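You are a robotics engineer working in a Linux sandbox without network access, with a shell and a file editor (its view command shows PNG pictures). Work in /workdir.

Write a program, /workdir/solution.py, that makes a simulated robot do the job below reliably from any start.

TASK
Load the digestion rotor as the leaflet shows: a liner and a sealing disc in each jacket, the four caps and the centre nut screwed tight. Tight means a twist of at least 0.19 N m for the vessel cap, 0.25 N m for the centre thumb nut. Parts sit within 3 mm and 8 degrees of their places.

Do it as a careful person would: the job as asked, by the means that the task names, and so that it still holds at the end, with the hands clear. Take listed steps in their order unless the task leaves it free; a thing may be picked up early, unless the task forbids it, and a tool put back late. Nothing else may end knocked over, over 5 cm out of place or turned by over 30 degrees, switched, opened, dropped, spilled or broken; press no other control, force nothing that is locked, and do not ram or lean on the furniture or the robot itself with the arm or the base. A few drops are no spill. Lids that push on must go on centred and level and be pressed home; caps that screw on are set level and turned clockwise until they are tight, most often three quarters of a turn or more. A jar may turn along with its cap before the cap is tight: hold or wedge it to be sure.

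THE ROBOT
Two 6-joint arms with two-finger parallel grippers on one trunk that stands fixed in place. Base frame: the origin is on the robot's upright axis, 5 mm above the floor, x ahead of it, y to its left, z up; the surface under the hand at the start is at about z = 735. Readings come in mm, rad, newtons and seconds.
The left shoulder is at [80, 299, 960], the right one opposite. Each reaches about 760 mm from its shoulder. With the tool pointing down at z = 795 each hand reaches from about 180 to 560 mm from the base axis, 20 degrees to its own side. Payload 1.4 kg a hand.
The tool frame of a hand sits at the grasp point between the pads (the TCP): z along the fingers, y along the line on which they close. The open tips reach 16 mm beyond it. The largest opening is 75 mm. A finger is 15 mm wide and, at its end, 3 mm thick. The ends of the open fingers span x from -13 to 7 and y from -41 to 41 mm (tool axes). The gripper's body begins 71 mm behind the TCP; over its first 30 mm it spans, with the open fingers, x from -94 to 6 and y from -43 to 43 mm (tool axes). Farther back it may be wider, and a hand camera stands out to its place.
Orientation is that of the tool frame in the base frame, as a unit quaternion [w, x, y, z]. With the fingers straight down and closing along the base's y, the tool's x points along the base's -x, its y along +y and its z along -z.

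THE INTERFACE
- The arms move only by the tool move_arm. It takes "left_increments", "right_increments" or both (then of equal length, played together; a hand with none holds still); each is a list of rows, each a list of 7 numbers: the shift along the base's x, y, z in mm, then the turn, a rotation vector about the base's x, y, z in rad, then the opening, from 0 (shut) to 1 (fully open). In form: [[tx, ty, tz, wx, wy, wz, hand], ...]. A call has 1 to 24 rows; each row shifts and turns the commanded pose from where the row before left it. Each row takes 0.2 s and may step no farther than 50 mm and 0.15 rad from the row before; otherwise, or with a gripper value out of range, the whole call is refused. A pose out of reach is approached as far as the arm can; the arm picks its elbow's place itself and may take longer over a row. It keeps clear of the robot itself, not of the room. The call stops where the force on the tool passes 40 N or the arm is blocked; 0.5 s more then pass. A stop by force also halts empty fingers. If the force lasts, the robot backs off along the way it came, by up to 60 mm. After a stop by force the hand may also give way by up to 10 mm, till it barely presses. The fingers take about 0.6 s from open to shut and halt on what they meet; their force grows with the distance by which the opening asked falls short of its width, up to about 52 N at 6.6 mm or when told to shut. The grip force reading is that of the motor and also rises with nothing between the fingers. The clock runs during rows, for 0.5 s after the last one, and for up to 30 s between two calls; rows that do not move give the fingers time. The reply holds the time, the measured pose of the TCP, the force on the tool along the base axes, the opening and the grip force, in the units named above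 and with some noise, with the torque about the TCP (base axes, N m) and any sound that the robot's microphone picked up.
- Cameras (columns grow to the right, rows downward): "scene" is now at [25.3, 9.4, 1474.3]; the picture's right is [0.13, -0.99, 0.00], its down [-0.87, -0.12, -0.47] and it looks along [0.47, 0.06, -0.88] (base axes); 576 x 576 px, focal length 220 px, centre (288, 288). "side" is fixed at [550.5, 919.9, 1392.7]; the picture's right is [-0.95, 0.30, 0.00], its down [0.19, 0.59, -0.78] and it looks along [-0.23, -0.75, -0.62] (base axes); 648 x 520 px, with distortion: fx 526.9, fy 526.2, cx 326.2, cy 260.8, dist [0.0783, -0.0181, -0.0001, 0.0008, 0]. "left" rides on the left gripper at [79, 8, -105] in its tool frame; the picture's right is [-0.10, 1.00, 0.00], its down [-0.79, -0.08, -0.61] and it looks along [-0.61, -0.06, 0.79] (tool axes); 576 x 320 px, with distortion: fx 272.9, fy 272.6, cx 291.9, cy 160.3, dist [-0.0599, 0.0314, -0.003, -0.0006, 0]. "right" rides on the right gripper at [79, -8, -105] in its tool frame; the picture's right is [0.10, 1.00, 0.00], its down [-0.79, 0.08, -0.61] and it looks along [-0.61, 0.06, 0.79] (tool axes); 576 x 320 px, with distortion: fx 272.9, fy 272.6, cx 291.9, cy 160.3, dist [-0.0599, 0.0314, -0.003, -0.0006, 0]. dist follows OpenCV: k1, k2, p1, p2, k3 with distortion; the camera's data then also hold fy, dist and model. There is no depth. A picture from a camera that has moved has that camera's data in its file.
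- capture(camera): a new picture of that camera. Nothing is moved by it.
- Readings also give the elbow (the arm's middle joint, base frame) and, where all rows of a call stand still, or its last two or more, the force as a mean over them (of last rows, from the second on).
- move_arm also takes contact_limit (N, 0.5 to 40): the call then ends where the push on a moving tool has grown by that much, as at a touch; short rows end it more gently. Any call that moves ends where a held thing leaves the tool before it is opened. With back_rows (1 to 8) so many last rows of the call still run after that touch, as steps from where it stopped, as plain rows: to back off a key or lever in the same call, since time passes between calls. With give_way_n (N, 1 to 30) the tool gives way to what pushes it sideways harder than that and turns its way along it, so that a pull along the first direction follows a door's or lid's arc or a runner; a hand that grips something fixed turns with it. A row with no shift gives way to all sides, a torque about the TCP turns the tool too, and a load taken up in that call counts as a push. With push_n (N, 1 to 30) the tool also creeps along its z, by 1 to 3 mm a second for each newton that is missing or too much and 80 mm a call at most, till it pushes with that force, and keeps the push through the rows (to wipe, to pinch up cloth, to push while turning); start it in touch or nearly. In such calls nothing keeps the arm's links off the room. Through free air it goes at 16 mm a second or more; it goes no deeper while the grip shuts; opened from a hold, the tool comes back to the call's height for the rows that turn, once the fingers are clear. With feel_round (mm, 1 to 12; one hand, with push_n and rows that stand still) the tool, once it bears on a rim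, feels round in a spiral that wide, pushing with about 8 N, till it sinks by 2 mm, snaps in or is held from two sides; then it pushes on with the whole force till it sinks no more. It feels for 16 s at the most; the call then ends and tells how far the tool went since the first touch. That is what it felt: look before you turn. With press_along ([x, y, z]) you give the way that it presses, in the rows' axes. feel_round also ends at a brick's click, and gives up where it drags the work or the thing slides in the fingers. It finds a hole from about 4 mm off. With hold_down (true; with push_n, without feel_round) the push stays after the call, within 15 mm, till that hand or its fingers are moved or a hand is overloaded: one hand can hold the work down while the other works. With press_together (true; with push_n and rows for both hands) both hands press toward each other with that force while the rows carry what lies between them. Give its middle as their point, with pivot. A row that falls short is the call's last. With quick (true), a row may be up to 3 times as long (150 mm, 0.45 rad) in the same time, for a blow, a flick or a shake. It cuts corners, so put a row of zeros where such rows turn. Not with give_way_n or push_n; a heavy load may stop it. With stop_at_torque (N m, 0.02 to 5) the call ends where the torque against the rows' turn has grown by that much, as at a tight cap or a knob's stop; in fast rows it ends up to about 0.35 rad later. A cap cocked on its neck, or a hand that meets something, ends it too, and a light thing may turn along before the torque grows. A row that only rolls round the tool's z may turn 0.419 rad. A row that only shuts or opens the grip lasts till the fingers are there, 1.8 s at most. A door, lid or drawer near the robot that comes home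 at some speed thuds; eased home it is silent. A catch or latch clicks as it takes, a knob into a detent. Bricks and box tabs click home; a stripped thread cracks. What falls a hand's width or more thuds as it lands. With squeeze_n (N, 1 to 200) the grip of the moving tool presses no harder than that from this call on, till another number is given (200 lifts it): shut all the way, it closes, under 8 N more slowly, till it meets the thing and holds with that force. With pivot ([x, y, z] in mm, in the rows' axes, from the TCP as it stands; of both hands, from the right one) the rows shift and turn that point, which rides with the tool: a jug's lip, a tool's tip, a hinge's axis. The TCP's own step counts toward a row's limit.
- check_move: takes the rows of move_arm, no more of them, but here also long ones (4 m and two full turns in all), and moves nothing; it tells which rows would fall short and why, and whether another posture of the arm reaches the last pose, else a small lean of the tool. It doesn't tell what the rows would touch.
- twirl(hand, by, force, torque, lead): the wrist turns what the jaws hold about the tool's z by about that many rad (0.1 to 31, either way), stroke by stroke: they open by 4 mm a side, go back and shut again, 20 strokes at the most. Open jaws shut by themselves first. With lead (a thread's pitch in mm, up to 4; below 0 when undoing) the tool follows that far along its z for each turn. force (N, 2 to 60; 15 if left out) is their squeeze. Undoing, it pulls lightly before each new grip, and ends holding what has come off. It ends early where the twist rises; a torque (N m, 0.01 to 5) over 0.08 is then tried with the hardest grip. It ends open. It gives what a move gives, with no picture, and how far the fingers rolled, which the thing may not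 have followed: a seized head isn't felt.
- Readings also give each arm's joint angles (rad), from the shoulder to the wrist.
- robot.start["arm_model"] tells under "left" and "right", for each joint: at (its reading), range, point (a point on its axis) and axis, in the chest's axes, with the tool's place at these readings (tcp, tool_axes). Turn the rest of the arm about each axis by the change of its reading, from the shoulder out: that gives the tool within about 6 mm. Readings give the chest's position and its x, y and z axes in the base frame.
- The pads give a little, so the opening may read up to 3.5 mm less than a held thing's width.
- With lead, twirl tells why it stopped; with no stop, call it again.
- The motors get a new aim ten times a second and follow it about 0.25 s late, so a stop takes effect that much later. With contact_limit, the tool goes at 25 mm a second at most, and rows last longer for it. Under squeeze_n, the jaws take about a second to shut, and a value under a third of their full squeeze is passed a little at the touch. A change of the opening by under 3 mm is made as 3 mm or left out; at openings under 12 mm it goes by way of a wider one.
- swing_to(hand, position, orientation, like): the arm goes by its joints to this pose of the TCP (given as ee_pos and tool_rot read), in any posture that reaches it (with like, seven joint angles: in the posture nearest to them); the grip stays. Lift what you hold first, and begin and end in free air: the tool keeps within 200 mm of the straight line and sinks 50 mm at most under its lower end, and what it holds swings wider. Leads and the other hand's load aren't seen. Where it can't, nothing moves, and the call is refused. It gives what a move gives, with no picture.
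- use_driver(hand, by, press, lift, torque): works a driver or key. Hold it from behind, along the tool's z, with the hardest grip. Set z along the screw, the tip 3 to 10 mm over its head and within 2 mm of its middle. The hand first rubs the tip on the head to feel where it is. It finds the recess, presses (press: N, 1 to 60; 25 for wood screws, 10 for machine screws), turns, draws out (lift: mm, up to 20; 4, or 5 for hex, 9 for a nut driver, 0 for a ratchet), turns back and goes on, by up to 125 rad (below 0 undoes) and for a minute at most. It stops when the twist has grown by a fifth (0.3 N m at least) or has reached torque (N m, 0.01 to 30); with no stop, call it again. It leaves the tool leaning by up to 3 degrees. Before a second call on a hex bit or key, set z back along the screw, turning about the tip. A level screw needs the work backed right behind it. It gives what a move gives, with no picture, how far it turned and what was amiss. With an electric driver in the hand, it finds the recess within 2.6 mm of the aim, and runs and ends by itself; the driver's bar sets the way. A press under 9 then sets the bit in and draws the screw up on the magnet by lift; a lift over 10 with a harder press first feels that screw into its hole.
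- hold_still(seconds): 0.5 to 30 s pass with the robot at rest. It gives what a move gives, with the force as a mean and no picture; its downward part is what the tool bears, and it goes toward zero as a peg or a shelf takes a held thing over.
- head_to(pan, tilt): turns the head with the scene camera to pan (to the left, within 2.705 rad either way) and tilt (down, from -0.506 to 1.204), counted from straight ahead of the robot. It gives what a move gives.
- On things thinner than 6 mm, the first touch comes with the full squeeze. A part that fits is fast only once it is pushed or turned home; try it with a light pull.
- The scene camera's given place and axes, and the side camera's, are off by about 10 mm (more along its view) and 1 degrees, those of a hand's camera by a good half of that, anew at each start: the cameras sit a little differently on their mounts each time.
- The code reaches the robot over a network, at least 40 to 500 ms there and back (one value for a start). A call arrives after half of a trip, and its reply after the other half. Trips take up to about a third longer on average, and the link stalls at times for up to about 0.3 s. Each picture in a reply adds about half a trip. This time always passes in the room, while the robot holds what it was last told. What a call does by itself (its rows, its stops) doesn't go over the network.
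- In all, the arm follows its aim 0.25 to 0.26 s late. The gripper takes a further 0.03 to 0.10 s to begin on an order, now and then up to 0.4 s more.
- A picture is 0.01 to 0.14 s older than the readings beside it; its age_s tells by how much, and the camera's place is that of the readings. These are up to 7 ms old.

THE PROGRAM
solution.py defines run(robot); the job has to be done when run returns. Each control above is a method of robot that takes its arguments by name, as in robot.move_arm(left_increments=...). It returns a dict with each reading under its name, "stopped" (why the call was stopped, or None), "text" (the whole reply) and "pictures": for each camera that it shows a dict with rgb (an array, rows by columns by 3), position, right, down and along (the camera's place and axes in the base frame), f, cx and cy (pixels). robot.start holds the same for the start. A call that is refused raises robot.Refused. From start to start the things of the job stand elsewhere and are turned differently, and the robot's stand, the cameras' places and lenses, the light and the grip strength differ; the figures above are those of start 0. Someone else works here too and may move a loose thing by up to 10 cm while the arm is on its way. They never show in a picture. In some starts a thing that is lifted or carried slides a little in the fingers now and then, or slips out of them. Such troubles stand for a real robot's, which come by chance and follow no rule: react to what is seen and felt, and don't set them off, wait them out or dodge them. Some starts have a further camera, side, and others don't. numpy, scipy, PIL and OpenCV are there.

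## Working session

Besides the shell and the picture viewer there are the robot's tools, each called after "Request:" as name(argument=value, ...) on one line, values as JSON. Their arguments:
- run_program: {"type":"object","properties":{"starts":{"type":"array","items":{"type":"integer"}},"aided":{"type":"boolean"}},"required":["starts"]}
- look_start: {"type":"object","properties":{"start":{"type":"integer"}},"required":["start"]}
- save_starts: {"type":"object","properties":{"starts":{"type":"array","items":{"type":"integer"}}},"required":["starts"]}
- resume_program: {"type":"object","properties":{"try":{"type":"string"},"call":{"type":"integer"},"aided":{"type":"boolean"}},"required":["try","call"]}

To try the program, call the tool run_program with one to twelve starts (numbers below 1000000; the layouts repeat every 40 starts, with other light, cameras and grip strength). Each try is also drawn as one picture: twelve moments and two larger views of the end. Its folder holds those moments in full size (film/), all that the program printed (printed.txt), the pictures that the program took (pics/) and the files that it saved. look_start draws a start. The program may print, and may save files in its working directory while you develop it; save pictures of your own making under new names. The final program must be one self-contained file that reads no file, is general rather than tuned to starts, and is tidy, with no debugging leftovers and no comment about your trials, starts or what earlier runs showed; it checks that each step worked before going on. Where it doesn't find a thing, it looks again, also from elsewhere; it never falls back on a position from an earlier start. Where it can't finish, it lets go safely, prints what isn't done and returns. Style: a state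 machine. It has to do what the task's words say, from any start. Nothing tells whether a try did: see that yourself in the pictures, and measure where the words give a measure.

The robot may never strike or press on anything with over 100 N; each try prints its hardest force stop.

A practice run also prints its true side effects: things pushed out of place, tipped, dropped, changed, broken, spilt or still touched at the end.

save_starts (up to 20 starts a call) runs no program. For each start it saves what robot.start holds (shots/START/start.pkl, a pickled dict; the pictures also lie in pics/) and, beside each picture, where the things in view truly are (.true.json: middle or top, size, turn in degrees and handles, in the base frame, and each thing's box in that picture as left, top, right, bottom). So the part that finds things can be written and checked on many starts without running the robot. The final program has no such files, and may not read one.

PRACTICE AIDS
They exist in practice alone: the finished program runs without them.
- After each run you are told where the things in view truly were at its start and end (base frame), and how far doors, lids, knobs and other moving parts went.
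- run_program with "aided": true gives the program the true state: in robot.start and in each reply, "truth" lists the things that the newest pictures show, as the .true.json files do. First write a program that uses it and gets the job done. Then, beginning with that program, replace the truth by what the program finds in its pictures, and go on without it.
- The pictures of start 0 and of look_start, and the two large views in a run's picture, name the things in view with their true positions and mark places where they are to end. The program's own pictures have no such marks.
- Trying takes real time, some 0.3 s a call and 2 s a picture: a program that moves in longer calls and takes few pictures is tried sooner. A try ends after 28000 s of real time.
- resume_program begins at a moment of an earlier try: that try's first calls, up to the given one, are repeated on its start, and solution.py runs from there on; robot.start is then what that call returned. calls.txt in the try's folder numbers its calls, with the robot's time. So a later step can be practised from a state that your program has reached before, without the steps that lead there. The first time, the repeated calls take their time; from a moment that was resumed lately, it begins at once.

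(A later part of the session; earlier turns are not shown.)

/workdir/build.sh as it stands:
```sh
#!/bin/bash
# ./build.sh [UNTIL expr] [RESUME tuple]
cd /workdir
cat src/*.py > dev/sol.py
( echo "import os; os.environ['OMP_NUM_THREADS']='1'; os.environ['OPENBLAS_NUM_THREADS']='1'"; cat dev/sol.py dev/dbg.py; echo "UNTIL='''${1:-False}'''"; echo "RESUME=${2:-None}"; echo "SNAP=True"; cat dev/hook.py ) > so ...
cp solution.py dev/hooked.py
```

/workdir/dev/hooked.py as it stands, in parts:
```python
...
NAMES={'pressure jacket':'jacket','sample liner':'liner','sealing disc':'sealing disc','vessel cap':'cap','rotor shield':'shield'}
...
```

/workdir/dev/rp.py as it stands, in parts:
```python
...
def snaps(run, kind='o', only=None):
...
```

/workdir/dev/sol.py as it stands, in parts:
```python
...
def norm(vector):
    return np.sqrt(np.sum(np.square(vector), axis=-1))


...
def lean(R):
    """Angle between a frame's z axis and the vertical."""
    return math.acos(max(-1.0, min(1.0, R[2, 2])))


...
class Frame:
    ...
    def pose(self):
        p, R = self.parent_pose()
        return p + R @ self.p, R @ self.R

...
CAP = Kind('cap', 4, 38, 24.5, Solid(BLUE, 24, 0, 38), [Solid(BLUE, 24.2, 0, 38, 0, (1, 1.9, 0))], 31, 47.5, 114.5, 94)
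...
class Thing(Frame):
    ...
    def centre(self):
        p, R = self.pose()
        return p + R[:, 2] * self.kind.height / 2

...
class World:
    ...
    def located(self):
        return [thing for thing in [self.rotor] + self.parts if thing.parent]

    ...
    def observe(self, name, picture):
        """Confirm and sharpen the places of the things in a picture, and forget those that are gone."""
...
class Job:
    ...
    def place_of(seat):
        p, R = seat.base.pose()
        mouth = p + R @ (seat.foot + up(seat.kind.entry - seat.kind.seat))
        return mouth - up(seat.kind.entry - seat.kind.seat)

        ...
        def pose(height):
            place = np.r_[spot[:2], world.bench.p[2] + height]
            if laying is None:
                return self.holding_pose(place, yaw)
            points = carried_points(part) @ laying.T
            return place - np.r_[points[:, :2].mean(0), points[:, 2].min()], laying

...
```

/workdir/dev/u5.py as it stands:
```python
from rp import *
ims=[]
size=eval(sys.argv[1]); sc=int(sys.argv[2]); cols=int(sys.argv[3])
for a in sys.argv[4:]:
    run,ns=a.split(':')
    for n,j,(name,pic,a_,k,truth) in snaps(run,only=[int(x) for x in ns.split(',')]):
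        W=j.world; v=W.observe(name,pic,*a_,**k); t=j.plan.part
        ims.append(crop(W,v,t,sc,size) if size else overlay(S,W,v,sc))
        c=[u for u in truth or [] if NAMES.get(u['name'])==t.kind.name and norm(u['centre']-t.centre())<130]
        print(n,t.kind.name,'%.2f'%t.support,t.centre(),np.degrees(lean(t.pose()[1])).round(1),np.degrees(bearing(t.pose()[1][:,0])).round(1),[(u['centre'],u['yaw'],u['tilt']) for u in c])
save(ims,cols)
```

```bash
cd /workdir; grep -n "== #" runs/019_start0/out.txt | tail -32 | cut -c1-170; awk '/== #24[0-9] .*approach/{f=1} f' runs/019_start0/out.txt | head -90 | cut -c1-220
```

```text
400:== #219 t382 w397 carry sealing disc 10 [292.6   3.5 776.2] right cost 0.0 tilt 0.40 yaw 1.31 
402:== #220 t385 w400 align sealing disc 10 [387.3  27.7 865.2] right cost 0.0 tilt 0.40 yaw 0.79 
411:== #224 t388 w406 insert sealing disc 10 [388.3  28.  848.2] right cost 0.0 tilt 0.40 yaw 0.79 
414:== #226 t392 w412 release sealing disc 10 [389.8  31.3 836.2] right cost 0.0 tilt 0.40 yaw 0.79 
420:== #229 t396 w417 choose
424:== #230 t396 w420 approach sealing disc 9 [363.3 197.4 736.4] right cost 0.1 tilt 0.50 yaw 0.65 
428:== #232 t403 w424 grasp sealing disc 9 [363.5 197.2 736.4] right cost 0.1 tilt 0.50 yaw 0.65 
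434:== #236 t410 w431 carry sealing disc 9 [364.6 195.2 772.8] right cost 0.1 tilt 0.50 yaw 0.65 
436:== #237 t413 w434 align sealing disc 9 [472.8  99.3 860.3] right cost 0.1 tilt 0.50 yaw 0.92 
444:== #240 t415 w439 insert sealing disc 9 [472.3 100.  846.1] right cost 0.1 tilt 0.50 yaw 0.92 
447:== #242 t419 w444 release sealing disc 9 [473.1 102.6 835. ] right cost 0.1 tilt 0.50 yaw 0.92 
453:== #245 t423 w449 choose
457:== #246 t423 w452 approach sealing disc 11 [599.4  27.8 736.4] right cost 0.4 tilt 0.70 yaw 0.52 
461:== #248 t429 w456 grasp sealing disc 11 [600.3  28.4 736.3] right cost 0.4 tilt 0.70 yaw 0.52 
469:== #254 t438 w464 carry sealing disc 11 [599.   27.3 773.5] right cost 0.4 tilt 0.70 yaw 0.52 
471:== #255 t441 w468 align sealing disc 11 [469.6  21.9 867.5] right cost 0.4 tilt 0.70 yaw 0.92 
484:== #261 t446 w476 insert sealing disc 11 [465.6  22.  845.5] right cost 0.4 tilt 0.70 yaw 0.92 
487:== #263 t451 w483 align sealing disc 11 [467.9  24.9 847.8] right cost 0.4 tilt 0.70 yaw 0.92 
500:== #269 t456 w491 insert sealing disc 11 [464.1  22.3 843. ] right cost 0.4 tilt 0.70 yaw 0.92 
503:== #271 t460 w499 align sealing disc 11 [468.2  27.6 843.5] right cost 0.4 tilt 0.70 yaw 0.92 
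512:== #275 t463 w504 insert sealing disc 11 [465.2  22.4 845.8] right cost 0.4 tilt 0.70 yaw 0.92 
515:== #277 t468 w512 align sealing disc 11 [466.1  23.9 848.4] right cost 0.4 tilt 0.70 yaw 0.92 
523:== #280 t470 w518 insert sealing disc 11 [464.1  22.1 846.4] right cost 0.4 tilt 0.70 yaw 0.92 
526:== #282 t474 w525 align sealing disc 11 [467.5  27.4 851.6] right cost 0.4 tilt 0.70 yaw 0.92 
535:== #286 t477 w530 insert sealing disc 11 [465.   23.1 846.8] right cost 0.4 tilt 0.70 yaw 0.92 
538:== #288 t481 w537 align sealing disc 11 [469.6  26.6 851.5] right cost 0.4 tilt 0.70 yaw 0.92 
551:== #294 t486 w545 insert sealing disc 11 [464.4  23.5 845.9] right cost 0.4 tilt 0.70 yaw 0.92 
554:== #296 t491 w551 align sealing disc 11 [469.2  26.4 852.3] right cost 0.4 tilt 0.70 yaw 0.92 
568:== #303 t497 w561 insert sealing disc 11 [465.3  22.5 847.6] right cost 0.4 tilt 0.70 yaw 0.92 
571:== #305 t501 w567 finish sealing disc 11 [469.8  22.3 846.4] right cost 0.4 tilt 0.70 yaw 0.92 
572:== #305 t501 w567 set_down sealing disc 11 [469.8  22.3 846.4] right cost 0.4 tilt 0.70 yaw 0.92 
584:== #313 t520 w585 report sealing disc 11 [251.2  72.8 736.6] right cost 0.4 tilt 0.70 yaw 0.92 
== #246 t423 w452 approach sealing disc 11 [599.4  27.8 736.4] right cost 0.4 tilt 0.70 yaw 0.52 
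     #247 move r n14 t429 p [603.5  32.1 807. ] e [ 1.9 -1.9 -1.1] [ -4  -3  16 -20  -1   0] F [-8 -4  2] Tz 0.0 gap 51.9
   #248 look right cpu0.1 bench 736.8 rotor [428.6  64.3] -1.657 c93 d70
      truth [605.0, 32.0, 744.0] [ 4.6  3.6 -1.3] yaw 71.0 5.6 tilt 0
== #248 t429 w456 grasp sealing disc 11 [600.3  28.4 736.3] right cost 0.4 tilt 0.70 yaw 0.52 
     #249 move r n6 t432 p [601.1  35.  764.7] e [-0.5 -0.1 -0.2] [ 0 -2  3  0  2  0] F [-1 -1  2] Tz 0.01 gap 51.9
   #250 look right cpu0.1 bench 736.7 rotor [428.8  64.4] -1.657 c80 d65
      truth [605.0, 32.0, 744.0] [ 4.5  2.8 -1.1] yaw 71.0 3.9 tilt 0
     #251 move r n1 t433 p [599.3  34.9 760.8] e [-1.8 -2.2 -4.4] [-1  5  2  6  1  3] F [-13  -7   3] Tz -0.02 gap 51.9
     #252 move r n1 t434 p [603.1  36.2 765. ] e [ 1.6 -1.  -1.3] [-3  4 -1 -7  1  1] F [ 6  3 -4] Tz 0.0 gap 51.9
     #253 move r n2 t436 p [602.2  35.6 763.6] e [ 0.7 -1.7 -2.6] [ -2   3   6 -10   0   3] F [-1  0  0] Tz -0.03 gap 31.9
     #254 move r n6 t438 p [601.9  35.1 802.2] e [-0.7 -0.5 -2.1] [  0  10 -17  18   2   0] F [ 4  2 -3] Tz 0.0 gap 31.9
== #254 t438 w464 carry sealing disc 11 [599.   27.3 773.5] right cost 0.4 tilt 0.70 yaw 0.52 
     #255 move r n11 t441 p [472.   29.  895.6] e [2.8 0.6 3.7] [ -2   0 -12   4  -2   0] F [4 4 0] Tz -0.06 gap 31.9
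== #255 t441 w468 align sealing disc 11 [469.6  21.9 867.5] right cost 0.4 tilt 0.70 yaw 0.92 
   #256 look right cpu0.2 bench 736.7 rotor [428.8  64.7] -1.658 r82 j73 d90 d83 l99 l97 l98
      held [-2.2  0.2 -2.5] lean 0.6 sup 0.83
      truth [477.0, 26.0, 877.0] [ 6.4  3.6 -1.4] yaw 93.0 3.8 tilt 1
     #257 move r n4 t444 p [466.8  28.7 870.1] e [-0.4 -0.  -2.3] [ 0  5  0 -1  2 -2] F [-1  0  2] Tz -0.06 gap 31.9
   #258 look right cpu0.2 bench 736.7 rotor [428.8  64.9] -1.660 r81 j63 c100 d93 d75 l93 l83 l89
      held [-2.2  0.2 -2.4] lean 0.3 sup 0.76
      truth [472.0, 25.0, 853.0] [ 6.9  2.9 -1. ] yaw 93.0 3.4 tilt 0
     #259 move r n1 t445 p [467.7  26.6 871. ] e [ 0.4 -2.  -2.2] [-3  4 -1  5 -2  0] F [ 6  4 -3] Tz 0.06 gap 31.9
     #260 move r n1 t446 p [467.2  28.4 871.8] e [ 0.  -0.3 -1.4] [ 0  3 -2  2  0  3] F [-2 -1 -2] Tz -0.02 gap 31.9
   #261 look right cpu0.2 bench 736.7 rotor [429.1  65. ] -1.660 r81 j62 c100 d94 d73 l95 l85 l93
      held [-2.3  0.2 -2.4] lean 0.3 sup 0.73
      truth [472.0, 25.0, 853.0] [ 6.4  3.  -1.5] yaw 93.0 3.4 tilt 0
== #261 t446 w476 insert sealing disc 11 [465.6  22.  845.5] right cost 0.4 tilt 0.70 yaw 0.92 
     #262 move r n7 t449 p [471.7  31.9 865.5] e [4.5 3.3 8.9] [  0  -8 -11  -6   1   0] F [-2 -1  4] Tz -0.02 gap 31.9
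     #263 move r n3 t451 p [469.5  30.1 874. ] e [-2.4 -1.8 -3.5] [0 0 8 2 0 0] F [-1 -1 -3] Tz 0.03 gap 31.9
== #263 t451 w483 align sealing disc 11 [467.9  24.9 847.8] right cost 0.4 tilt 0.70 yaw 0.92 
   #264 look right cpu0.2 bench 736.7 rotor [428.8  65.4] -1.658 r75 j70 d95 d73 l94 l79 l95
      held [-2.4  0.2 -2.2] lean 0.9 sup 0.73
      truth [474.0, 27.0, 855.0] [ 6.1  2.2 -1.6] yaw 93.0 3.4 tilt 1
     #265 move r n2 t453 p [466.7  28.5 875.3] e [-0.1  0.1  1.6] [ 0 -4  1  0  1  2] F [4 2 0] Tz 0.04 gap 31.9
   #266 look right cpu0.2 bench 736.7 rotor [428.9  65.2] -1.657 r77 j71 c100 d96 d74 l98 l86 l89
      held [-2.6  0.3 -2.1] lean 0.2 sup 0.74
      truth [472.0, 25.0, 857.0] [ 6.6  1.9 -0.9] yaw 93.0 3.4 tilt 1
     #267 move r n1 t455 p [467.7  28.6 872.4] e [2.2 1.  3. ] [-1 -3 -2 -6  1  2] F [2 0 2] Tz -0.02 gap 31.9
     #268 move r n1 t456 p [465.8  26.5 869. ] e [ 0.6 -1.1 -0.2] [-3  1 -2  4  3  2] F [4 4 1] Tz 0.02 gap 31.9
   #269 look right cpu0.3 bench 736.7 rotor [428.8  65.1] -1.660 r78 j78 j73 c100 d90 d72 l95 !l[ 0. -0.]
      held [-2.8  0.3 -1.8] lean 0.1 sup 0.72
      truth [470.0, 24.0, 851.0] [ 5.9  1.7 -1. ] yaw 93.0 3.4 tilt 0
== #269 t456 w491 insert sealing disc 11 [464.1  22.3 843. ] right cost 0.4 tilt 0.70 yaw 0.92 
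     #270 move r n7 t459 p [470.6  31.6 865.2] e [ 5.4  4.7 11.8] [ -2 -12 -11 -12  10   1] F [0 0 5] Tz -0.03 gap 31.9
     #271 move r n3 t460 p [469.6  31.4 870. ] e [-1.4 -0.4 -4.5] [ 1  7  4 -2  0  0] F [ 0  0 -3] Tz -0.01 gap 31.9
== #271 t460 w499 align sealing disc 11 [468.2  27.6 843.5] right cost 0.4 tilt 0.70 yaw 0.92 
   #272 look right cpu0.3 bench 736.7 rotor [428.6  65.1] -1.656 r74 j66 d96 d68 l86 l77 l96
      held [-2.8  0.2 -1.7] lean 1.8 sup 0.68
      truth [474.0, 29.0, 851.0] [ 5.9  1.9 -0.9] yaw 93.0 3.1 tilt 2
     #273 move r n2 t462 p [466.8  26.8 870.5] e [-0.1 -0.8 -2.8] [-2  7 -3  4  3  2] F [-1  0 -1] Tz 0.03 gap 31.9
     #274 move r n1 t463 p [466.4  28.  872.6] e [ 0.6 -0.9 -0.4] [-3  3 -5  6  3  0] F [ 3  3 -2] Tz 0.03 gap 31.9
   #275 look right cpu0.2 bench 736.7 rotor [429.   64.9] -1.657 r81 j71 j82 c100 d92 d78 l98 l85 l90
      held [-2.7  0.2 -1.7] lean 0.3 sup 0.78
      truth [471.0, 25.0, 854.0] [ 5.8  2.5 -0.8] yaw 93.0 3.4 tilt 0
== #275 t463 w504 insert sealing disc 11 [465.2  22.4 845.8] right cost 0.4 tilt 0.70 yaw 0.92 
     #276 move r n7 t466 p [469.9  30.9 865.2] e [3.9 2.9 8.8] [  0 -11  -4 -11   1   2] F [0 0 3] Tz -0.02 gap 31.9
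     #277 move r n4 t468 p [467.3  28.6 875.3] e [-2.9 -2.5 -2.3] [-1 -4 11  4  2  0] F [-4 -3 -4] Tz 0.0 gap 31.9
== #277 t468 w512 align sealing disc 11 [466.1  23.9 848.4] right cost 0.4 tilt 0.70 yaw 0.92 
   #278 look right cpu0.3 bench 736.7 rotor [429.8  64.4] -1.658 r79 j70 c100 d95 d64 l97 l89 !l[ 0. -0.]
      held [-2.8  0.3 -1.9] lean 0.9 sup 0.64
      truth [471.0, 27.0, 857.0] [ 5.2  2.7 -0.8] yaw 93.0 3.3 tilt 1
     #279 move r n2 t470 p [466.5  25.5 871.9] e [-1.1 -0.3 -0.3] [ 1 -4  8 -5  2  4] F [2 2 1] Tz -0.1 gap 31.9
   #280 look right cpu0.2 bench 736.8 rotor [429.4  64.7] -1.658 r76 j68 j79 c100 d94 d80 l99 l81
      held [-2.7  0.3 -1.8] lean 0.3 sup 0.81
      truth [470.0, 25.0, 854.0] [ 5.9  2.9 -1.4] yaw 93.0 3.2 tilt 1
== #280 t470 w518 insert sealing disc 11 [464.1  22.1 846.4] right cost 0.4 tilt 0.70 yaw 0.92 
     #281 move r n7 t473 p [470.2  31.  865.2] e [3.  4.8 9.3] [  3  -9 -12  -3   4  -3] F [ 1 -1  5] Tz -0.01 gap 31.9
     #282 move r n3 t474 p [469.4  31.  878. ] e [-1.  -0.1  1. ] [ 0 -4  1  5  2  1] F [ 6  3 -3] Tz 0.06 gap 31.9
== #282 t474 w525 align sealing disc 11 [467.5  27.4 851.6] right cost 0.4 tilt 0.70 yaw 0.92 
   #283 look right cpu0.3 bench 736.8 rotor [428.8  65.2] -1.655 r73 j65 d91 d76 l95 l75 l95
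      held [-2.9  0.3 -1.7] lean 1.3 sup 0.76
      truth [474.0, 28.0, 859.0] [ 5.8  1.9 -1.8] yaw 93.0 3.4 tilt 1
     #284 move r n2 t476 p [468.9  28.3 875.7] e [2.4 1.  3.6] [ -2  -5   0 -11   1  -1] F [0 0 2] Tz 0.06 gap 31.9
     #285 move r n1 t477 p [466.2  28.3 872.1] e [0.3 0.6 0. ] [ 0  1  0 -3  1 -3] F [-3 -2  0] Tz -0.01 gap 31.9
   #286 look right cpu0.2 bench 736.7 rotor [428.8  65.2] -1.655 r81 j61 c100 d93 d71 l95 l84 l82
      held [-2.7  0.3 -1.8] lean 0.2 sup 0.72
      truth [471.0, 25.0, 855.0] [ 6.   1.9 -0.8] yaw 93.0 3.6 tilt 0
== #286 t477 w530 insert sealing disc 11 [465.   23.1 846.8] right cost 0.4 tilt 0.70 yaw 0.92 
     #287 move r n7 t480 p [470.4  31.3 865.3] e [4.8 2.7 9.4] [ -1  -8 -16   2   1   2] F [0 0 4] Tz -0.05 gap 31.9
     #288 move r n3 t481 p [470.9  31.1 878. ] e [ 0.3 -0.3  0.8] [-1 -2  1  0  0  0] F [ 1  0 -3] Tz 0.02 gap 31.9
== #288 t481 w537 align sealing disc 11 [469.6  26.6 851.5] right cost 0.4 tilt 0.70 yaw 0.92 
   #289 look right cpu0.3 bench 736.8 rotor [428.5  65.4] -1.654 r72 j71 d96 d77 l95 l74 l98
      held [-2.8  0.3 -1.8] lean 1.5 sup 0.78
      truth [475.0, 28.0, 859.0] [ 5.9  1.3 -1.2] yaw 93.0 3.3 tilt 1
     #290 move r n2 t483 p [467.6  27.7 872.4] e [ 1.6 -0.2  0.5] [-3  1 -2 -3  2 -1] F [2 0 2] Tz -0.05 gap 31.9
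     #291 move r n1 t484 p [465.4  27.6 871.9] e [-0.2 -0.8  0.1] [ 0 -1 -2  7 -4 -1] F [5 3 0] Tz 0.01 gap 31.9
   #292 look right cpu0.3 bench 736.8 rotor [428.7  65.3] -1.657 r82 j59 j78 c100 d92 d78 l94 l84 l93
      held [-2.7  0.2 -1.7] lean 0.5 sup 0.79
      truth [470.0, 24.0, 854.0] [ 5.8  1.9 -1. ] yaw 93.0 3.6 tilt 1
```

```bash
cd /workdir; ./build.sh; cd dev; python u5.py None 2 1 019_start0:261,272; python - <<'E'
from rp import *
for n,j,(name,pic,a,k,truth) in snaps('019_start0',only=[245,261,272]):
    W=j.world; v=W.observe(name,pic)
    print(n)
    for u in truth:
        if norm(np.array(u['centre'][:2])-[430,65])<120: 
            c=[t for t in W.located() if t.kind.name==NAMES.get(u['name']) and norm(u['centre']-t.centre())<20]
            print(u['name'],u['centre'],u['tilt'],[(t.centre(),u['centre']-t.centre(),np.degrees(lean(t.pose()[1])).round(1),t.p) for t in c])
E
```

```text
261 sealing disc 0.73 [465.6  22.  854.5] 0.3 29.6 [([477.0, 104.0, 841.0], 70.0, 0), ([472.0, 25.0, 853.0], 93.0, 0), ([392.0, 32.0, 841.0], -169.0, 0)]
272 sealing disc 0.68 [468.1  27.1 851.9] 1.8 29.9 [([477.0, 104.0, 841.0], 70.0, 0), ([474.0, 29.0, 851.0], 93.0, 2), ([392.0, 32.0, 841.0], -169.0, 0)]
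245
pressure jacket [477.0, 104.0, 791.0] 0 [(array([470.6, 100.4, 792.3]), array([ 6.4,  3.6, -1.3]), np.float64(1.0), array([-39.1,  38.6,  15.4]))]
sample liner [472.0, 26.0, 805.0] 0 [(array([464.8,  22.4, 806.8]), array([ 7.2,  3.6, -1.8]), np.float64(1.1), array([-0. , -0.2, 18.5]))]
pressure jacket [400.0, 110.0, 791.0] 0 [(array([392.5, 106.4, 792.2]), array([ 7.5,  3.6, -1.2]), np.float64(0.4), array([-38.6, -39.5,  15.3]))]
sample liner [477.0, 104.0, 805.0] 0 [(array([470.6, 100.5, 807.1]), array([ 6.4,  3.5, -2.1]), np.float64(0.9), array([-0.1,  0. , 18.8]))]
sealing disc [477.0, 104.0, 841.0] 0 [(array([471.4, 100.9, 841.8]), array([ 5.6,  3.1, -0.8]), np.float64(1.0), array([ 0. ,  0. , 80.5]))]
pressure jacket [472.0, 25.0, 791.0] 0 [(array([464.7,  22.1, 792.4]), array([ 7.3,  2.9, -1.4]), np.float64(1.1), array([38.8, 39.3, 15.5]))]
sample liner [400.0, 110.0, 805.0] 0 [(array([392.7, 106.7, 807.2]), array([ 7.3,  3.3, -2.2]), np.float64(0.8), array([ 0.1, -0. , 19. ]))]
pressure jacket [393.0, 32.0, 791.0] 0 [(array([385.9,  29.3, 792.5]), array([ 7.1,  2.7, -1.5]), np.float64(0.6), array([ 39.1, -39.1,  15.6]))]
sample liner [392.0, 32.0, 805.0] 0 [(array([385.6,  29. , 807.1]), array([ 6.4,  3. , -2.1]), np.float64(0.6), array([ 0.1, -0.4, 18.6]))]
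sealing disc [392.0, 32.0, 841.0] 0 [(array([385.8,  29.6, 841.8]), array([ 6.2,  2.4, -0.8]), np.float64(0.7), array([ 0. , -0.2, 80.3]))]
261
pressure jacket [477.0, 104.0, 791.0] 0 [(array([471.2, 101. , 792.1]), array([ 5.8,  3. , -1.1]), np.float64(0.7), array([-39.1,  38.5,  15.4]))]
sample liner [472.0, 26.0, 805.0] 0 [(array([465.3,  23. , 806.8]), array([ 6.7,  3. , -1.8]), np.float64(0.9), array([ 0.1, -0.2, 18.5]))]
pressure jacket [400.0, 110.0, 791.0] 0 [(array([393.4, 107.1, 792. ]), array([ 6.6,  2.9, -1. ]), np.float64(0.4), array([-38.6, -39.6,  15.2]))]
sample liner [477.0, 104.0, 805.0] 0 [(array([471. , 101.2, 807. ]), array([ 6. ,  2.8, -2. ]), np.float64(0.7), array([-0.1,  0. , 18.8]))]
sealing disc [477.0, 104.0, 841.0] 0 [(array([471.4, 101.6, 841.6]), array([ 5.6,  2.4, -0.6]), np.float64(0.7), array([ 0. ,  0. , 80.5]))]
pressure jacket [472.0, 25.0, 791.0] 0 [(array([465.3,  22.7, 792.3]), array([ 6.7,  2.3, -1.3]), np.float64(0.8), array([38.8, 39.3, 15.6]))]
sample liner [400.0, 110.0, 805.0] 0 [(array([393.7, 107.6, 806.9]), array([ 6.3,  2.4, -1.9]), np.float64(0.8), array([ 0.2,  0.2, 18.9]))]
sealing disc [472.0, 25.0, 853.0] 0 [(array([465.6,  22. , 854.5]), array([ 6.4,  3. , -1.5]), np.float64(0.3), array([ 8.6,  0.2, 19.2]))]
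pressure jacket [393.0, 32.0, 791.0] 0 [(array([386.3,  29.9, 792.4]), array([ 6.7,  2.1, -1.4]), np.float64(0.5), array([ 38.9, -39.2,  15.7]))]
sample liner [392.0, 32.0, 805.0] 0 [(array([385.9,  29.7, 807.1]), array([ 6.1,  2.3, -2.1]), np.float64(0.4), array([-0.1, -0.4, 18.6]))]
sealing disc [392.0, 32.0, 841.0] 0 [(array([385.6,  29.6, 842.6]), array([ 6.4,  2.4, -1.6]), np.float64(1.2), array([-0.1, -0.3, 81.2]))]
272
pressure jacket [477.0, 104.0, 791.0] 0 [(array([470.5, 101.3, 792.1]), array([ 6.5,  2.7, -1.1]), np.float64(0.7), array([-39.1,  38.5,  15.4]))]
sample liner [471.0, 25.0, 805.0] 0 [(array([464.4,  23.5, 806.2]), array([ 6.6,  1.5, -1.2]), np.float64(1.1), array([ 0.1, -0.2, 18.8]))]
pressure jacket [400.0, 110.0, 791.0] 0 [(array([392.7, 107.2, 792. ]), array([ 7.3,  2.8, -1. ]), np.float64(0.4), array([-38.7, -39.6,  15.3]))]
sample liner [477.0, 104.0, 805.0] 0 [(array([470.3, 101.5, 807. ]), array([ 6.7,  2.5, -2. ]), np.float64(0.7), array([-0.1,  0. , 18.9]))]
sealing disc [477.0, 104.0, 841.0] 0 [(array([470.8, 101.9, 841.6]), array([ 6.2,  2.1, -0.6]), np.float64(0.7), array([ 0. ,  0. , 80.5]))]
pressure jacket [471.0, 25.0, 791.0] 0 [(array([464.4,  23.1, 791.4]), array([ 6.6,  1.9, -0.4]), np.float64(0.5), array([39.1, 39.1, 14.7]))]
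sample liner [400.0, 110.0, 805.0] 0 [(array([393.1, 107.6, 806.9]), array([ 6.9,  2.4, -1.9]), np.float64(0.7), array([ 0.2,  0.4, 18.9]))]
sealing disc [474.0, 29.0, 851.0] 2 [(array([468.1,  27.1, 851.9]), array([ 5.9,  1.9, -0.9]), np.float64(1.8), array([ 8. ,  0.3, 19.9]))]
pressure jacket [393.0, 32.0, 791.0] 0 [(array([385.8,  30. , 792.4]), array([ 7.2,  2. , -1.4]), np.float64(0.4), array([ 38.8, -39.4,  15.7]))]
sample liner [392.0, 32.0, 805.0] 0 [(array([385.4,  30. , 807.1]), array([ 6.6,  2. , -2.1]), np.float64(0.3), array([-0.2, -0.3, 18.7]))]
sealing disc [392.0, 32.0, 841.0] 0 [(array([385.2,  29.6, 842.6]), array([ 6.8,  2.4, -1.6]), np.float64(1.3), array([-0.1, -0.6, 81.2]))]
```

View /workdir/v/a.png

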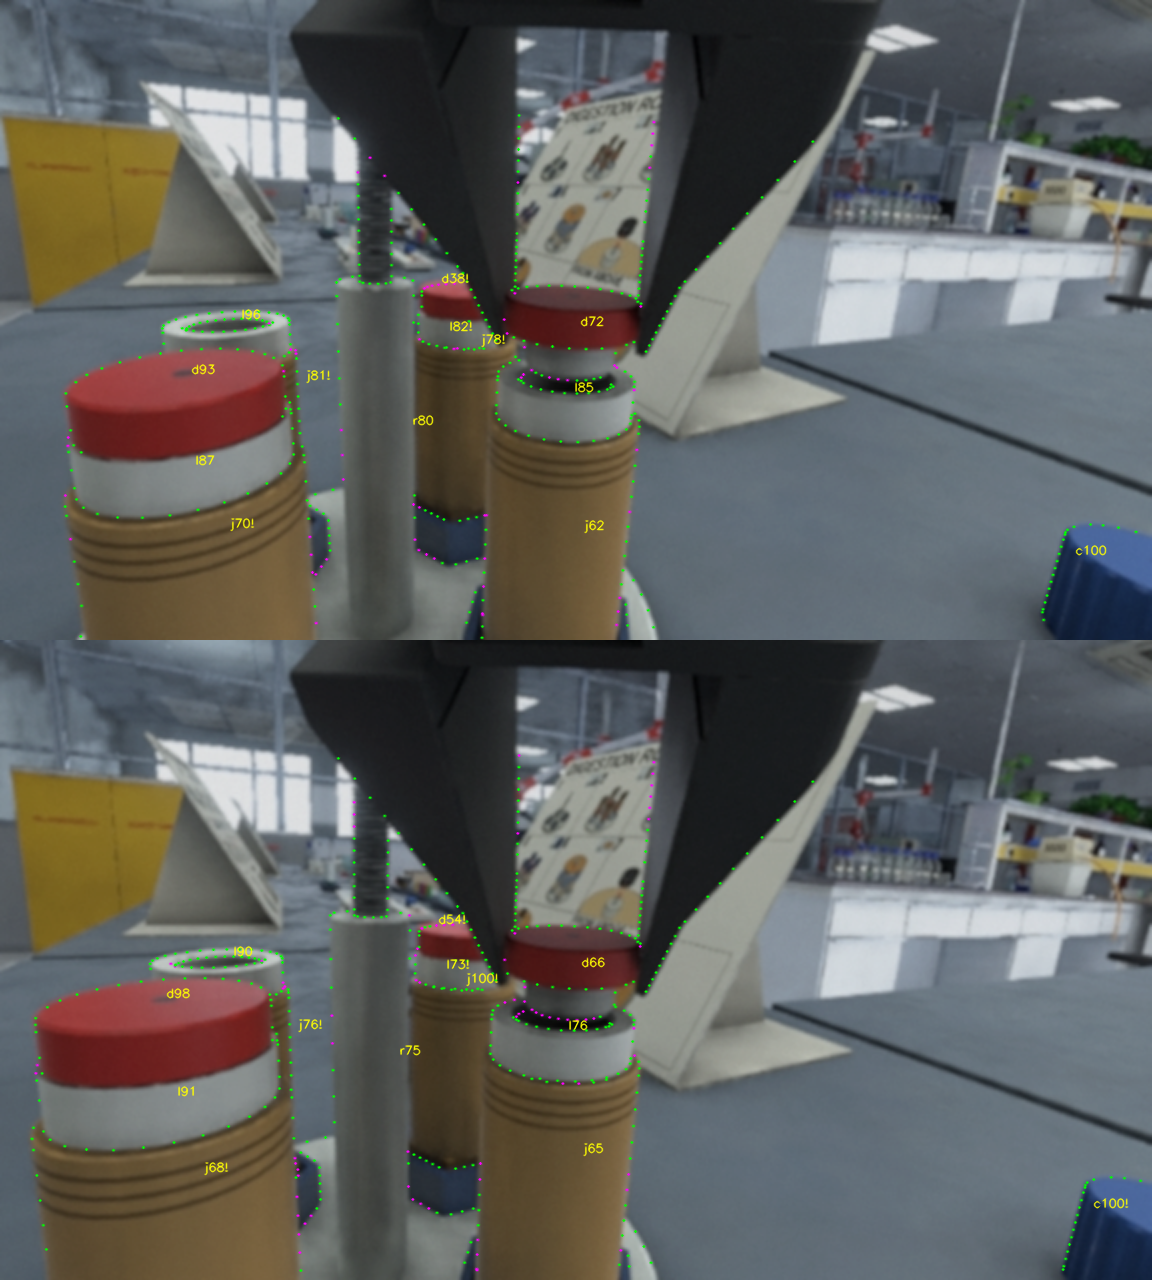

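```bash
cd /workdir; awk '/== #3[01][0-9] .*approach cap/{f=1} f' runs/019_start7/out.txt | head -48 | cut -c1-200; cd dev; python u5.py None 2 1 019_start7:318,320
```

```text
== #310 t482 w558 approach cap 6 [ 445.2 -461.8  742.1] right cost 0.0 tilt 0.40 yaw -0.39 
     #311 move r n19 t490 p [ 446.1 -459.8  826. ] e [0.5 0.1 0.2] [ 1  1 -4  3  0 -3] F [ 1 -1  3] Tz -0.06 gap 67.3
   #312 look right cpu0.1 bench 742.1 rotor [415.6  -2.8] 1.624 c99 c100
      truth [451.0, -459.0, 760.0] [ 4.4  1.5 -1.2] yaw -66.0 -4.0 tilt 0
== #312 t490 w563 grasp cap 6 [ 446.6 -460.5  742.2] right cost 0.0 tilt 0.40 yaw -0.39 
     #313 move r n6 t492 p [ 447.2 -459.7  785.2] e [-0.1  0.7  1. ] [ 1 -4  1  2  1 -2] F [0 0 3] Tz 0.04 gap 67.3
   #314 look right cpu0.0 bench 742.2 rotor [415.6  -2.8] 1.624 c99
      truth [451.0, -459.0, 760.0] [ 4.7  1.3 -1.2] yaw -66.0 -4.8 tilt 0
     #315 move r n2 t494 p [ 447.7 -459.5  785.7] e [0.5 0.8 1.4] [ 2 -4  2  0  0  0] F [0 0 0] Tz 0.04 gap 47.9
     #316 move r n5 t496 p [ 447.2 -458.8  823.5] e [-0.8  0.6 -2.8] [ 1  6  2 -2 -2  0] F [ 3 -2 -4] Tz 0.03 gap 47.9
== #316 t496 w568 carry cap 6 [ 445.4 -459.   779.5] right cost 0.0 tilt 0.40 yaw -0.39 
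     #317 move r n20 t500 p [384.1 -35.2 921.1] e [ 0.1  1.1 -1.9] [-1  7 -2 -1  7  0] F [0 0 2] Tz 0.04 gap 47.9
== #317 t500 w573 align cap 6 [379.6 -43.1 876.1] right cost 0.0 tilt 0.40 yaw 0.65 
   #318 look right cpu0.2 bench 742.2 rotor [415.6  -2.9] 1.625 r82 j84 j86 c90 c100 d100
      held [1.1 0.2 0.5] lean 0.2 sup 0.91
      truth [385.0, -40.0, 893.0] [ 5.3  3.1 -2.2] yaw -6.0 -5.0 tilt 0
     #319 move r n4 t502 p [383.9 -37.4 904. ] e [ 0.3 -1.7 -1.4] [-3  3  0  2 -2 -2] F [0 1 1] Tz -0.03 gap 47.9
   #320 look right cpu0.2 bench 742.2 rotor [415.7  -2.9] 1.625 r85 j78 j90 j93 c91 c100 d100
      held [1.3 0.2 0.4] lean 0.3 sup 0.91
      truth [383.0, -41.0, 876.0] [ 5.1  3.  -2.2] yaw -6.0 -5.1 tilt 1
     #321 move r n1 t504 p [387.  -36.2 903.1] e [-1.2 -2.1 -1.9] [-3  0  6  1  1 -2] F [-5 -4 -2] Tz -0.03 gap 47.9
     #322 move r n1 t505 p [387.7 -32.5 907.3] e [0.8 0.1 2.3] [-1 -1 -8  7 -1 -2] F [-1 -2 -1] Tz -0.01 gap 47.9
   #323 look right cpu0.2 bench 742.2 rotor [415.8  -3.1] 1.627 r83 j76 j89 c88 c100 d100
      held [1.1 0.3 0.4] lean 0.4 sup 0.88
      truth [388.0, -38.0, 878.0] [ 4.7  2.7 -2.7] yaw -6.0 -5.1 tilt 1
== #323 t505 w581 insert cap 6 [383.2 -40.8 861.7] right cost 0.0 tilt 0.40 yaw 0.65 
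     #324 move r n7 t508 p [389.8 -32.3 902.6] e [ 3.   0.6 13.8] [ -2 -12 -38  41  -3  -1] F [ 3  3 10] Tz 0.0 gap 47.9
     #325 move r n3 t509 p [388.9 -34.2 907. ] e [-1.1 -1.9 -2.8] [-1  5  2  6  0  2] F [-1  0 -4] Tz -0.02 gap 47.9
== #325 t509 w589 align cap 6 [383.8 -42.2 861.4] right cost 0.0 tilt 0.40 yaw 0.65 
   #326 look right cpu0.2 bench 742.2 rotor [416.   -3.3] 1.625 r83 j81 j93 j77 c88 c99 d100
      held [1.2 0.3 0.4] lean 0.5 sup 0.88
      truth [388.0, -38.0, 877.0] [ 5.   3.1 -3.1] yaw -6.0 -5.3 tilt 1
     #327 move r n1 t510 p [389.6 -32.2 907. ] e [0.9 0.8 1.4] [ 1  1 -7  4 -3 -1] F [3 3 1] Tz 0.02 gap 47.9
     #328 move r n1 t511 p [389.2 -33.  905.7] e [-0.3  0.8  0.2] [ 2  2 -3  3  0 -1] F [2 2 1] Tz 0.0 gap 47.9
   #329 look right cpu0.2 bench 742.2 rotor [415.9  -3.3] 1.626 r81 j83 j89 j76 c88 c100 d100
      held [1.2 0.3 0.4] lean 0.2 sup 0.88
      truth [389.0, -37.0, 877.0] [ 5.4  2.5 -2.2] yaw -6.0 -5.3 tilt 1
== #329 t511 w593 insert cap 6 [383.5 -39.6 860.2] right cost 0.0 tilt 0.40 yaw 0.65 
     #330 move r n7 t514 p [389.1 -31.9 902.7] e [ 0.2  1.4 14.7] [  2 -24 -23  33  -1   0] F [ 2  2 11] Tz -0.01 gap 47.9
     #331 move r n3 t515 p [388.  -34.1 906.5] e [-1.3 -2.2 -2.5] [-2  3  3  6  0  0] F [ 1  0 -3] Tz -0.01 gap 47.9
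== #331 t515 w601 align cap 6 [383.  -41.7 861. ] right cost 0.0 tilt 0.40 yaw 0.65 
   #332 look right cpu0.2 bench 742.2 rotor [415.7  -3.2] 1.626 r83 j79 j93 j76 c87 c100 d93
      held [1.3 0.3 0.4] lean 0.0 sup 0.87
      truth [388.0, -39.0, 877.0] [ 5.   3.  -2.7] yaw -6.0 -5.0 tilt 1
     #333 move r n1 t517 p [388.3 -31.2 906.1] e [0.7 0.2 2.1] [ 0 -4 -1 -1 -1  2] F [-3 -4  0] Tz 0.03 gap 47.9
     #334 move r n1 t518 p [387.9 -32.4 903.3] e [ 0.3 -0.9 -0.8] [-2  2 -1  2 -1  2] F [-2 -2  0] Tz -0.04 gap 47.9
   #335 look right cpu0.2 bench 742.1 rotor [415.8  -3.2] 1.626 r84 j74 j91 j72 c87 c100 d99
      held [1.1 0.3 0.4] lean 0.4 sup 0.87
318 cap 0.92 [379.7 -43.1 895.2] 0.2 59.0 [([385.0, -40.0, 893.0], -6.0, 0)]
320 cap 0.91 [377.9 -44.1 878.2] 0.4 59.1 [([383.0, -41.0, 876.0], -6.0, 1)]
```

```bash
cd /workdir/dev; python - <<'E'
from rp import *
for n,j,(name,pic,a,k,truth) in snaps('019_start7',only=[310,318,320,323,329]):
    W=j.world; 
    if j.plan.part.kind is CAP: print('before', j.place_of(j.plan.seat))
    v=W.observe(name,pic)
    print(n)
    for u in truth:
        if norm(np.array(u['centre'][:2])-[383,-41])<20: 
            c=[t for t in W.located() if t.kind.name==NAMES.get(u['name']) and norm(u['centre']-t.centre())<20]
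            print(u['name'],u['centre'],u['tilt'],[(t.centre(),u['centre']-t.centre(),np.degrees(lean(t.pose()[1])).round(1),t.p,t.seen_in is v) for t in c])
E
python u5.py "(200,260)" 3 2 019_start7:318,320
```

```text
310
pressure jacket [384.0, -42.0, 797.0] 0 [(array([378.7, -43.2, 796.8]), array([5.3, 1.2, 0.2]), np.float64(0.5), array([-38.1,  39.4,  14.7]), True)]
sample liner [383.0, -42.0, 811.0] 0 [(array([378.8, -43.4, 811.6]), array([ 4.2,  1.4, -0.6]), np.float64(0.6), array([-0.1, -0.1, 18.8]), False)]
sealing disc [383.0, -42.0, 847.0] 0 [(array([378.6, -43.8, 848. ]), array([ 4.4,  1.8, -1. ]), np.float64(0.3), array([-0.3,  0.2, 82.2]), True)]
before [378.8 -43.7 834.8]
318
pressure jacket [384.0, -42.0, 797.0] 0 [(array([378.6, -43.4, 796.8]), array([5.4, 1.4, 0.2]), np.float64(0.5), array([-38.1,  39.4,  14.7]), False)]
sample liner [383.0, -42.0, 811.0] 0 [(array([378.7, -43.7, 811.7]), array([ 4.3,  1.7, -0.7]), np.float64(0.6), array([-0.1, -0.1, 18.8]), False)]
sealing disc [383.0, -42.0, 847.0] 0 [(array([378.5, -44.1, 848. ]), array([ 4.5,  2.1, -1. ]), np.float64(0.3), array([-0.3,  0.2, 82.2]), False)]
vessel cap [385.0, -40.0, 893.0] 0 [(array([379.7, -43.1, 895.2]), array([ 5.3,  3.1, -2.2]), np.float64(0.2), array([14.6, -0. , 39.6]), True)]
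before [378.9 -43.9 834.8]
320
pressure jacket [384.0, -42.0, 797.0] 0 [(array([380.8, -41.9, 796.7]), array([ 3.2, -0.1,  0.3]), np.float64(1.6), array([-37.6,  37.9,  14.5]), True)]
sample liner [383.0, -42.0, 811.0] 0 [(array([381.2, -41.8, 811.5]), array([ 1.8, -0.2, -0.5]), np.float64(1.5), array([-0.1, -0.1, 18.8]), False)]
sealing disc [383.0, -42.0, 847.0] 0 [(array([381.7, -41.3, 847.9]), array([ 1.3, -0.7, -0.9]), np.float64(1.5), array([-0.3,  0.2, 82.2]), False)]
vessel cap [383.0, -41.0, 876.0] 1 [(array([377.9, -44.1, 878.2]), array([ 5.1,  3.1, -2.2]), np.float64(0.4), array([14.5, -0. , 39.6]), True)]
before [382.2 -40.9 834.6]
323
pressure jacket [384.0, -42.0, 797.0] 0 [(array([381.4, -41.9, 796.4]), array([ 2.6, -0.1,  0.6]), np.float64(1.7), array([-37.6,  37.5,  14.2]), True)]
sample liner [383.0, -42.0, 811.0] 0 [(array([381.7, -41.7, 811.2]), array([ 1.3, -0.3, -0.2]), np.float64(1.6), array([-0.1, -0.1, 18.8]), False)]
sealing disc [383.0, -42.0, 847.0] 0 [(array([382.2, -41.1, 847.6]), array([ 0.8, -0.9, -0.6]), np.float64(1.7), array([-0.3,  0.2, 82.2]), False)]
vessel cap [388.0, -38.0, 878.0] 1 [(array([383.3, -40.7, 880.7]), array([ 4.7,  2.7, -2.7]), np.float64(0.4), array([14.5, -0.1, 39.6]), True)]
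before [383.3 -40.2 834.3]
329
pressure jacket [384.0, -42.0, 797.0] 0 [(array([381.9, -41.7, 796. ]), array([ 2.1, -0.3,  1. ]), np.float64(2.1), array([-37.7,  36.9,  13.8]), True)]
sample liner [384.0, -42.0, 811.0] 0 [(array([382.3, -41.4, 810.8]), array([ 1.7, -0.6,  0.2]), np.float64(2.0), array([-0.1, -0.1, 18.8]), False)]
sealing disc [384.0, -41.0, 847.0] 0 [(array([382.6, -40.4, 847.2]), array([ 1.4, -0.6, -0.2]), np.float64(2.2), array([-0.3,  0.2, 82.2]), False)]
vessel cap [389.0, -37.0, 877.0] 1 [(array([383.6, -39.6, 879.2]), array([ 5.4,  2.6, -2.2]), np.float64(0.2), array([14.6, -0.1, 39.5]), True)]
318 cap 0.92 [379.7 -43.1 895.2] 0.2 59.0 [([385.0, -40.0, 893.0], -6.0, 0)]
320 cap 0.91 [377.9 -44.1 878.2] 0.4 59.1 [([383.0, -41.0, 876.0], -6.0, 1)]
```

View /workdir/v/a.png

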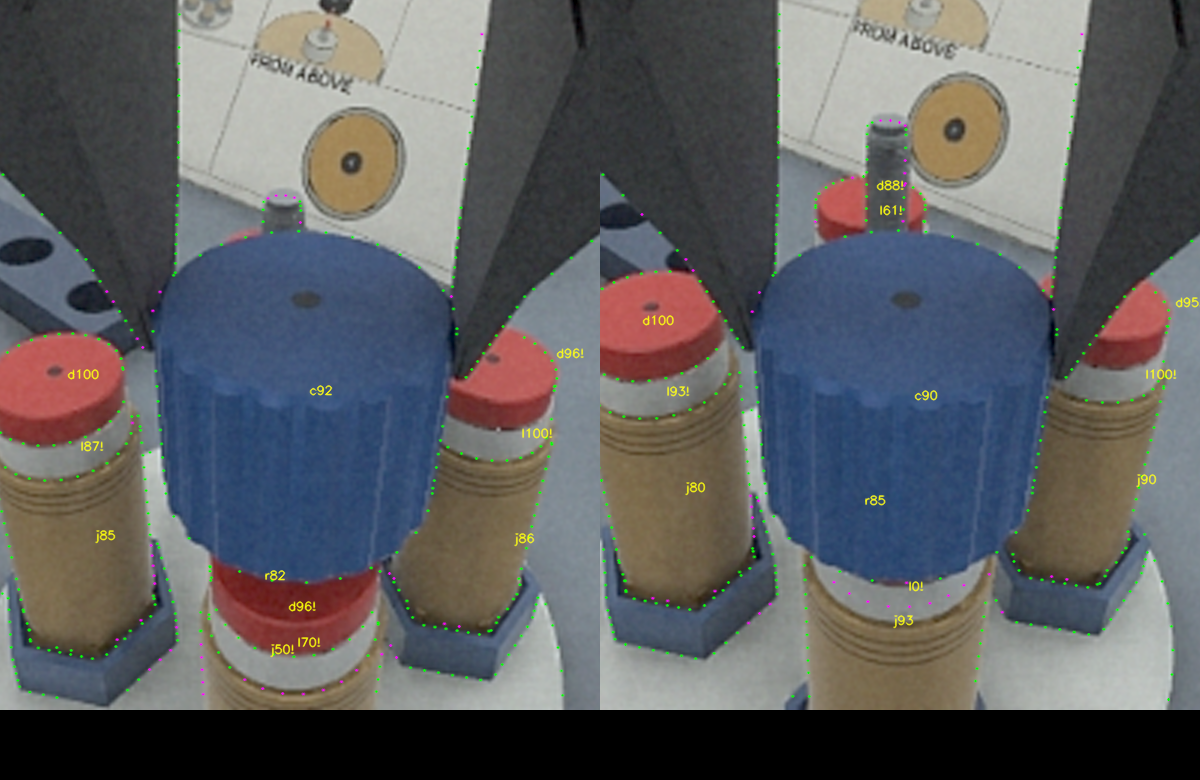

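```bash
cd /workdir; awk '/== #30[0-9] .*approach seal/{f=1} f' runs/019_start11/out.txt | head -28 | cut -c1-200; cd dev; python u5.py "(190,150)" 3 2 019_start11:310,312
```

```text
== #308 t421 w489 approach sealing disc 10 [753.7 196.3 749.3] left cost 8.6 tilt 0.90 yaw -0.13 
     #309 move l n17 t428 p [751.3 202.  825.4] e [3.4 1.5 4.2] [  3  -5   6 -22  -2  -3] F [4 0 2] Tz -0.05 gap 52.0
   #310 look left cpu0.1 bench 749.3 rotor [573.9 -24. ] -1.746 d65
      truth [753.0, 197.0, 759.0] [-1.4  0.2  0.7] yaw -103.0 19.6 tilt 0
== #310 t428 w493 grasp sealing disc 10 [754.4 196.8 749.3] left cost 8.6 tilt 0.90 yaw -0.13 
     #311 move l n6 t430 p [746.6 201.7 775.5] e [-2.2 -0.1 -3. ] [-1  1  3  7  0  0] F [-5  1  3] Tz -0.04 gap 52.0
   #312 look left cpu0.1 bench 749.3 rotor [573.9 -24. ] -1.746 !d[754. 197.] GONE d
     #313 move l n5 t432 p [747.2 200.2 817. ] e [ 0.1 -1.5 -2.6] [ -2  18 -29  17   1   0] F [-3  0 -2] Tz 0.0 gap 52.0
== #313 t432 w496 choose
   #314 look scene cpu0.3 bench 749.3 rotor [573.9 -24.2] -1.747 r82 s96 j90 j81 j93 j75 c99 c99 c100 c99 d90 d97 d100 l91 n100
== #314 t432 w498 search sealing disc 10 [754.4 196.8  -0. ] left cost 8.6 tilt 0.90 yaw -0.13 
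     #315 move l n24 t437 p [ 252.2  521.6 1061.2] e [22.6  7.9  2.5] [-45  42 -41 -40   3   2] F [0 0 0] Tz -0.1 gap 52.0
     #316 move l n2 t438 p [ 229.4  511.8 1062.2] e [-0.2 -1.9  3.5] [ -5 -15   2  -1   3   3] F [ 1 -1  0] Tz -0.05 gap 52.0
   #317 look scene cpu0.3 bench 749.3 rotor [573.8 -24.3] -1.747 r85 s95 j90 j83 j94 j77 c99 c99 c100 c99 d90 d97 d100 l93 n98
      found sealing disc[754. 196.  -0.] s0.97 lean0 missing [] cpu0.1
== #317 t438 w503 choose
   #318 look scene cpu0.3 bench 749.3 rotor [573.9 -24.3] -1.748 r83 s95 j84 j78 j94 j79 c99 c99 c100 c99 d90 d98 d97 d100 l91 n100
      truth [753.0, 197.0, 759.0] [-0.7  0.6  0.7] yaw -103.0 17.0 tilt 0
== #318 t438 w506 approach sealing disc 10 [753.7 196.4 749.3] left cost 9.6 tilt 0.90 yaw -0.13 
     #319 move l n24 t447 p [745.8 227.5 840.7] e [-2.4 27.4 19.2] [ 39 -58  33  38  -1  -1] F [1 1 0] Tz 0.0 gap 52.0
     #320 move l n2 t448 p [750.4 198.1 825.7] e [ 2.3 -2.   4.1] [ -2   9 -28  10  -3  -1] F [-15   3   2] Tz 0.03 gap 52.0
   #321 look left cpu0.1 bench 749.3 rotor [573.9 -24.3] -1.748 d63
      truth [753.0, 197.0, 759.0] [-1.5  3.   0.7] yaw -103.0 22.0 tilt 0
== #321 t448 w513 grasp sealing disc 10 [754.5 194.  749.3] left cost 9.6 tilt 0.90 yaw -0.13 
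     #322 move l n6 t450 p [747.7 196.8 779.1] e [-1.3  1.  -0.2] [ 2 -8 14 -1 -2 -1] F [-6  2  2] Tz -0.04 gap 52.0
   #323 look left cpu0.1 bench 749.3 rotor [573.9 -24.3] -1.748 !d[754. 194.] GONE d
     #324 move l n5 t451 p [747.8 196.5 823.5] e [ 0.4 -0.4  1.1] [-1  2 -7  4  1  0] F [-3  0 -4] Tz -0.03 gap 52.0
== #324 t451 w516 choose
310 sealing disc 0.65 [754.4 196.8 758.3] 0.0 -1.9 [([753.0, 197.0, 759.0], -103.0, 0)]
312 sealing disc 0.65 [754.4 196.8   9. ] 0.0 -2.6 []
```

```bash
cd /workdir/dev; python u5.py None 2 1 019_start11:310,312
```

```text
310 sealing disc 0.65 [754.4 196.8 758.3] 0.0 -1.9 [([753.0, 197.0, 759.0], -103.0, 0)]
312 sealing disc 0.65 [754.4 196.8   9. ] 0.0 -2.6 []
```

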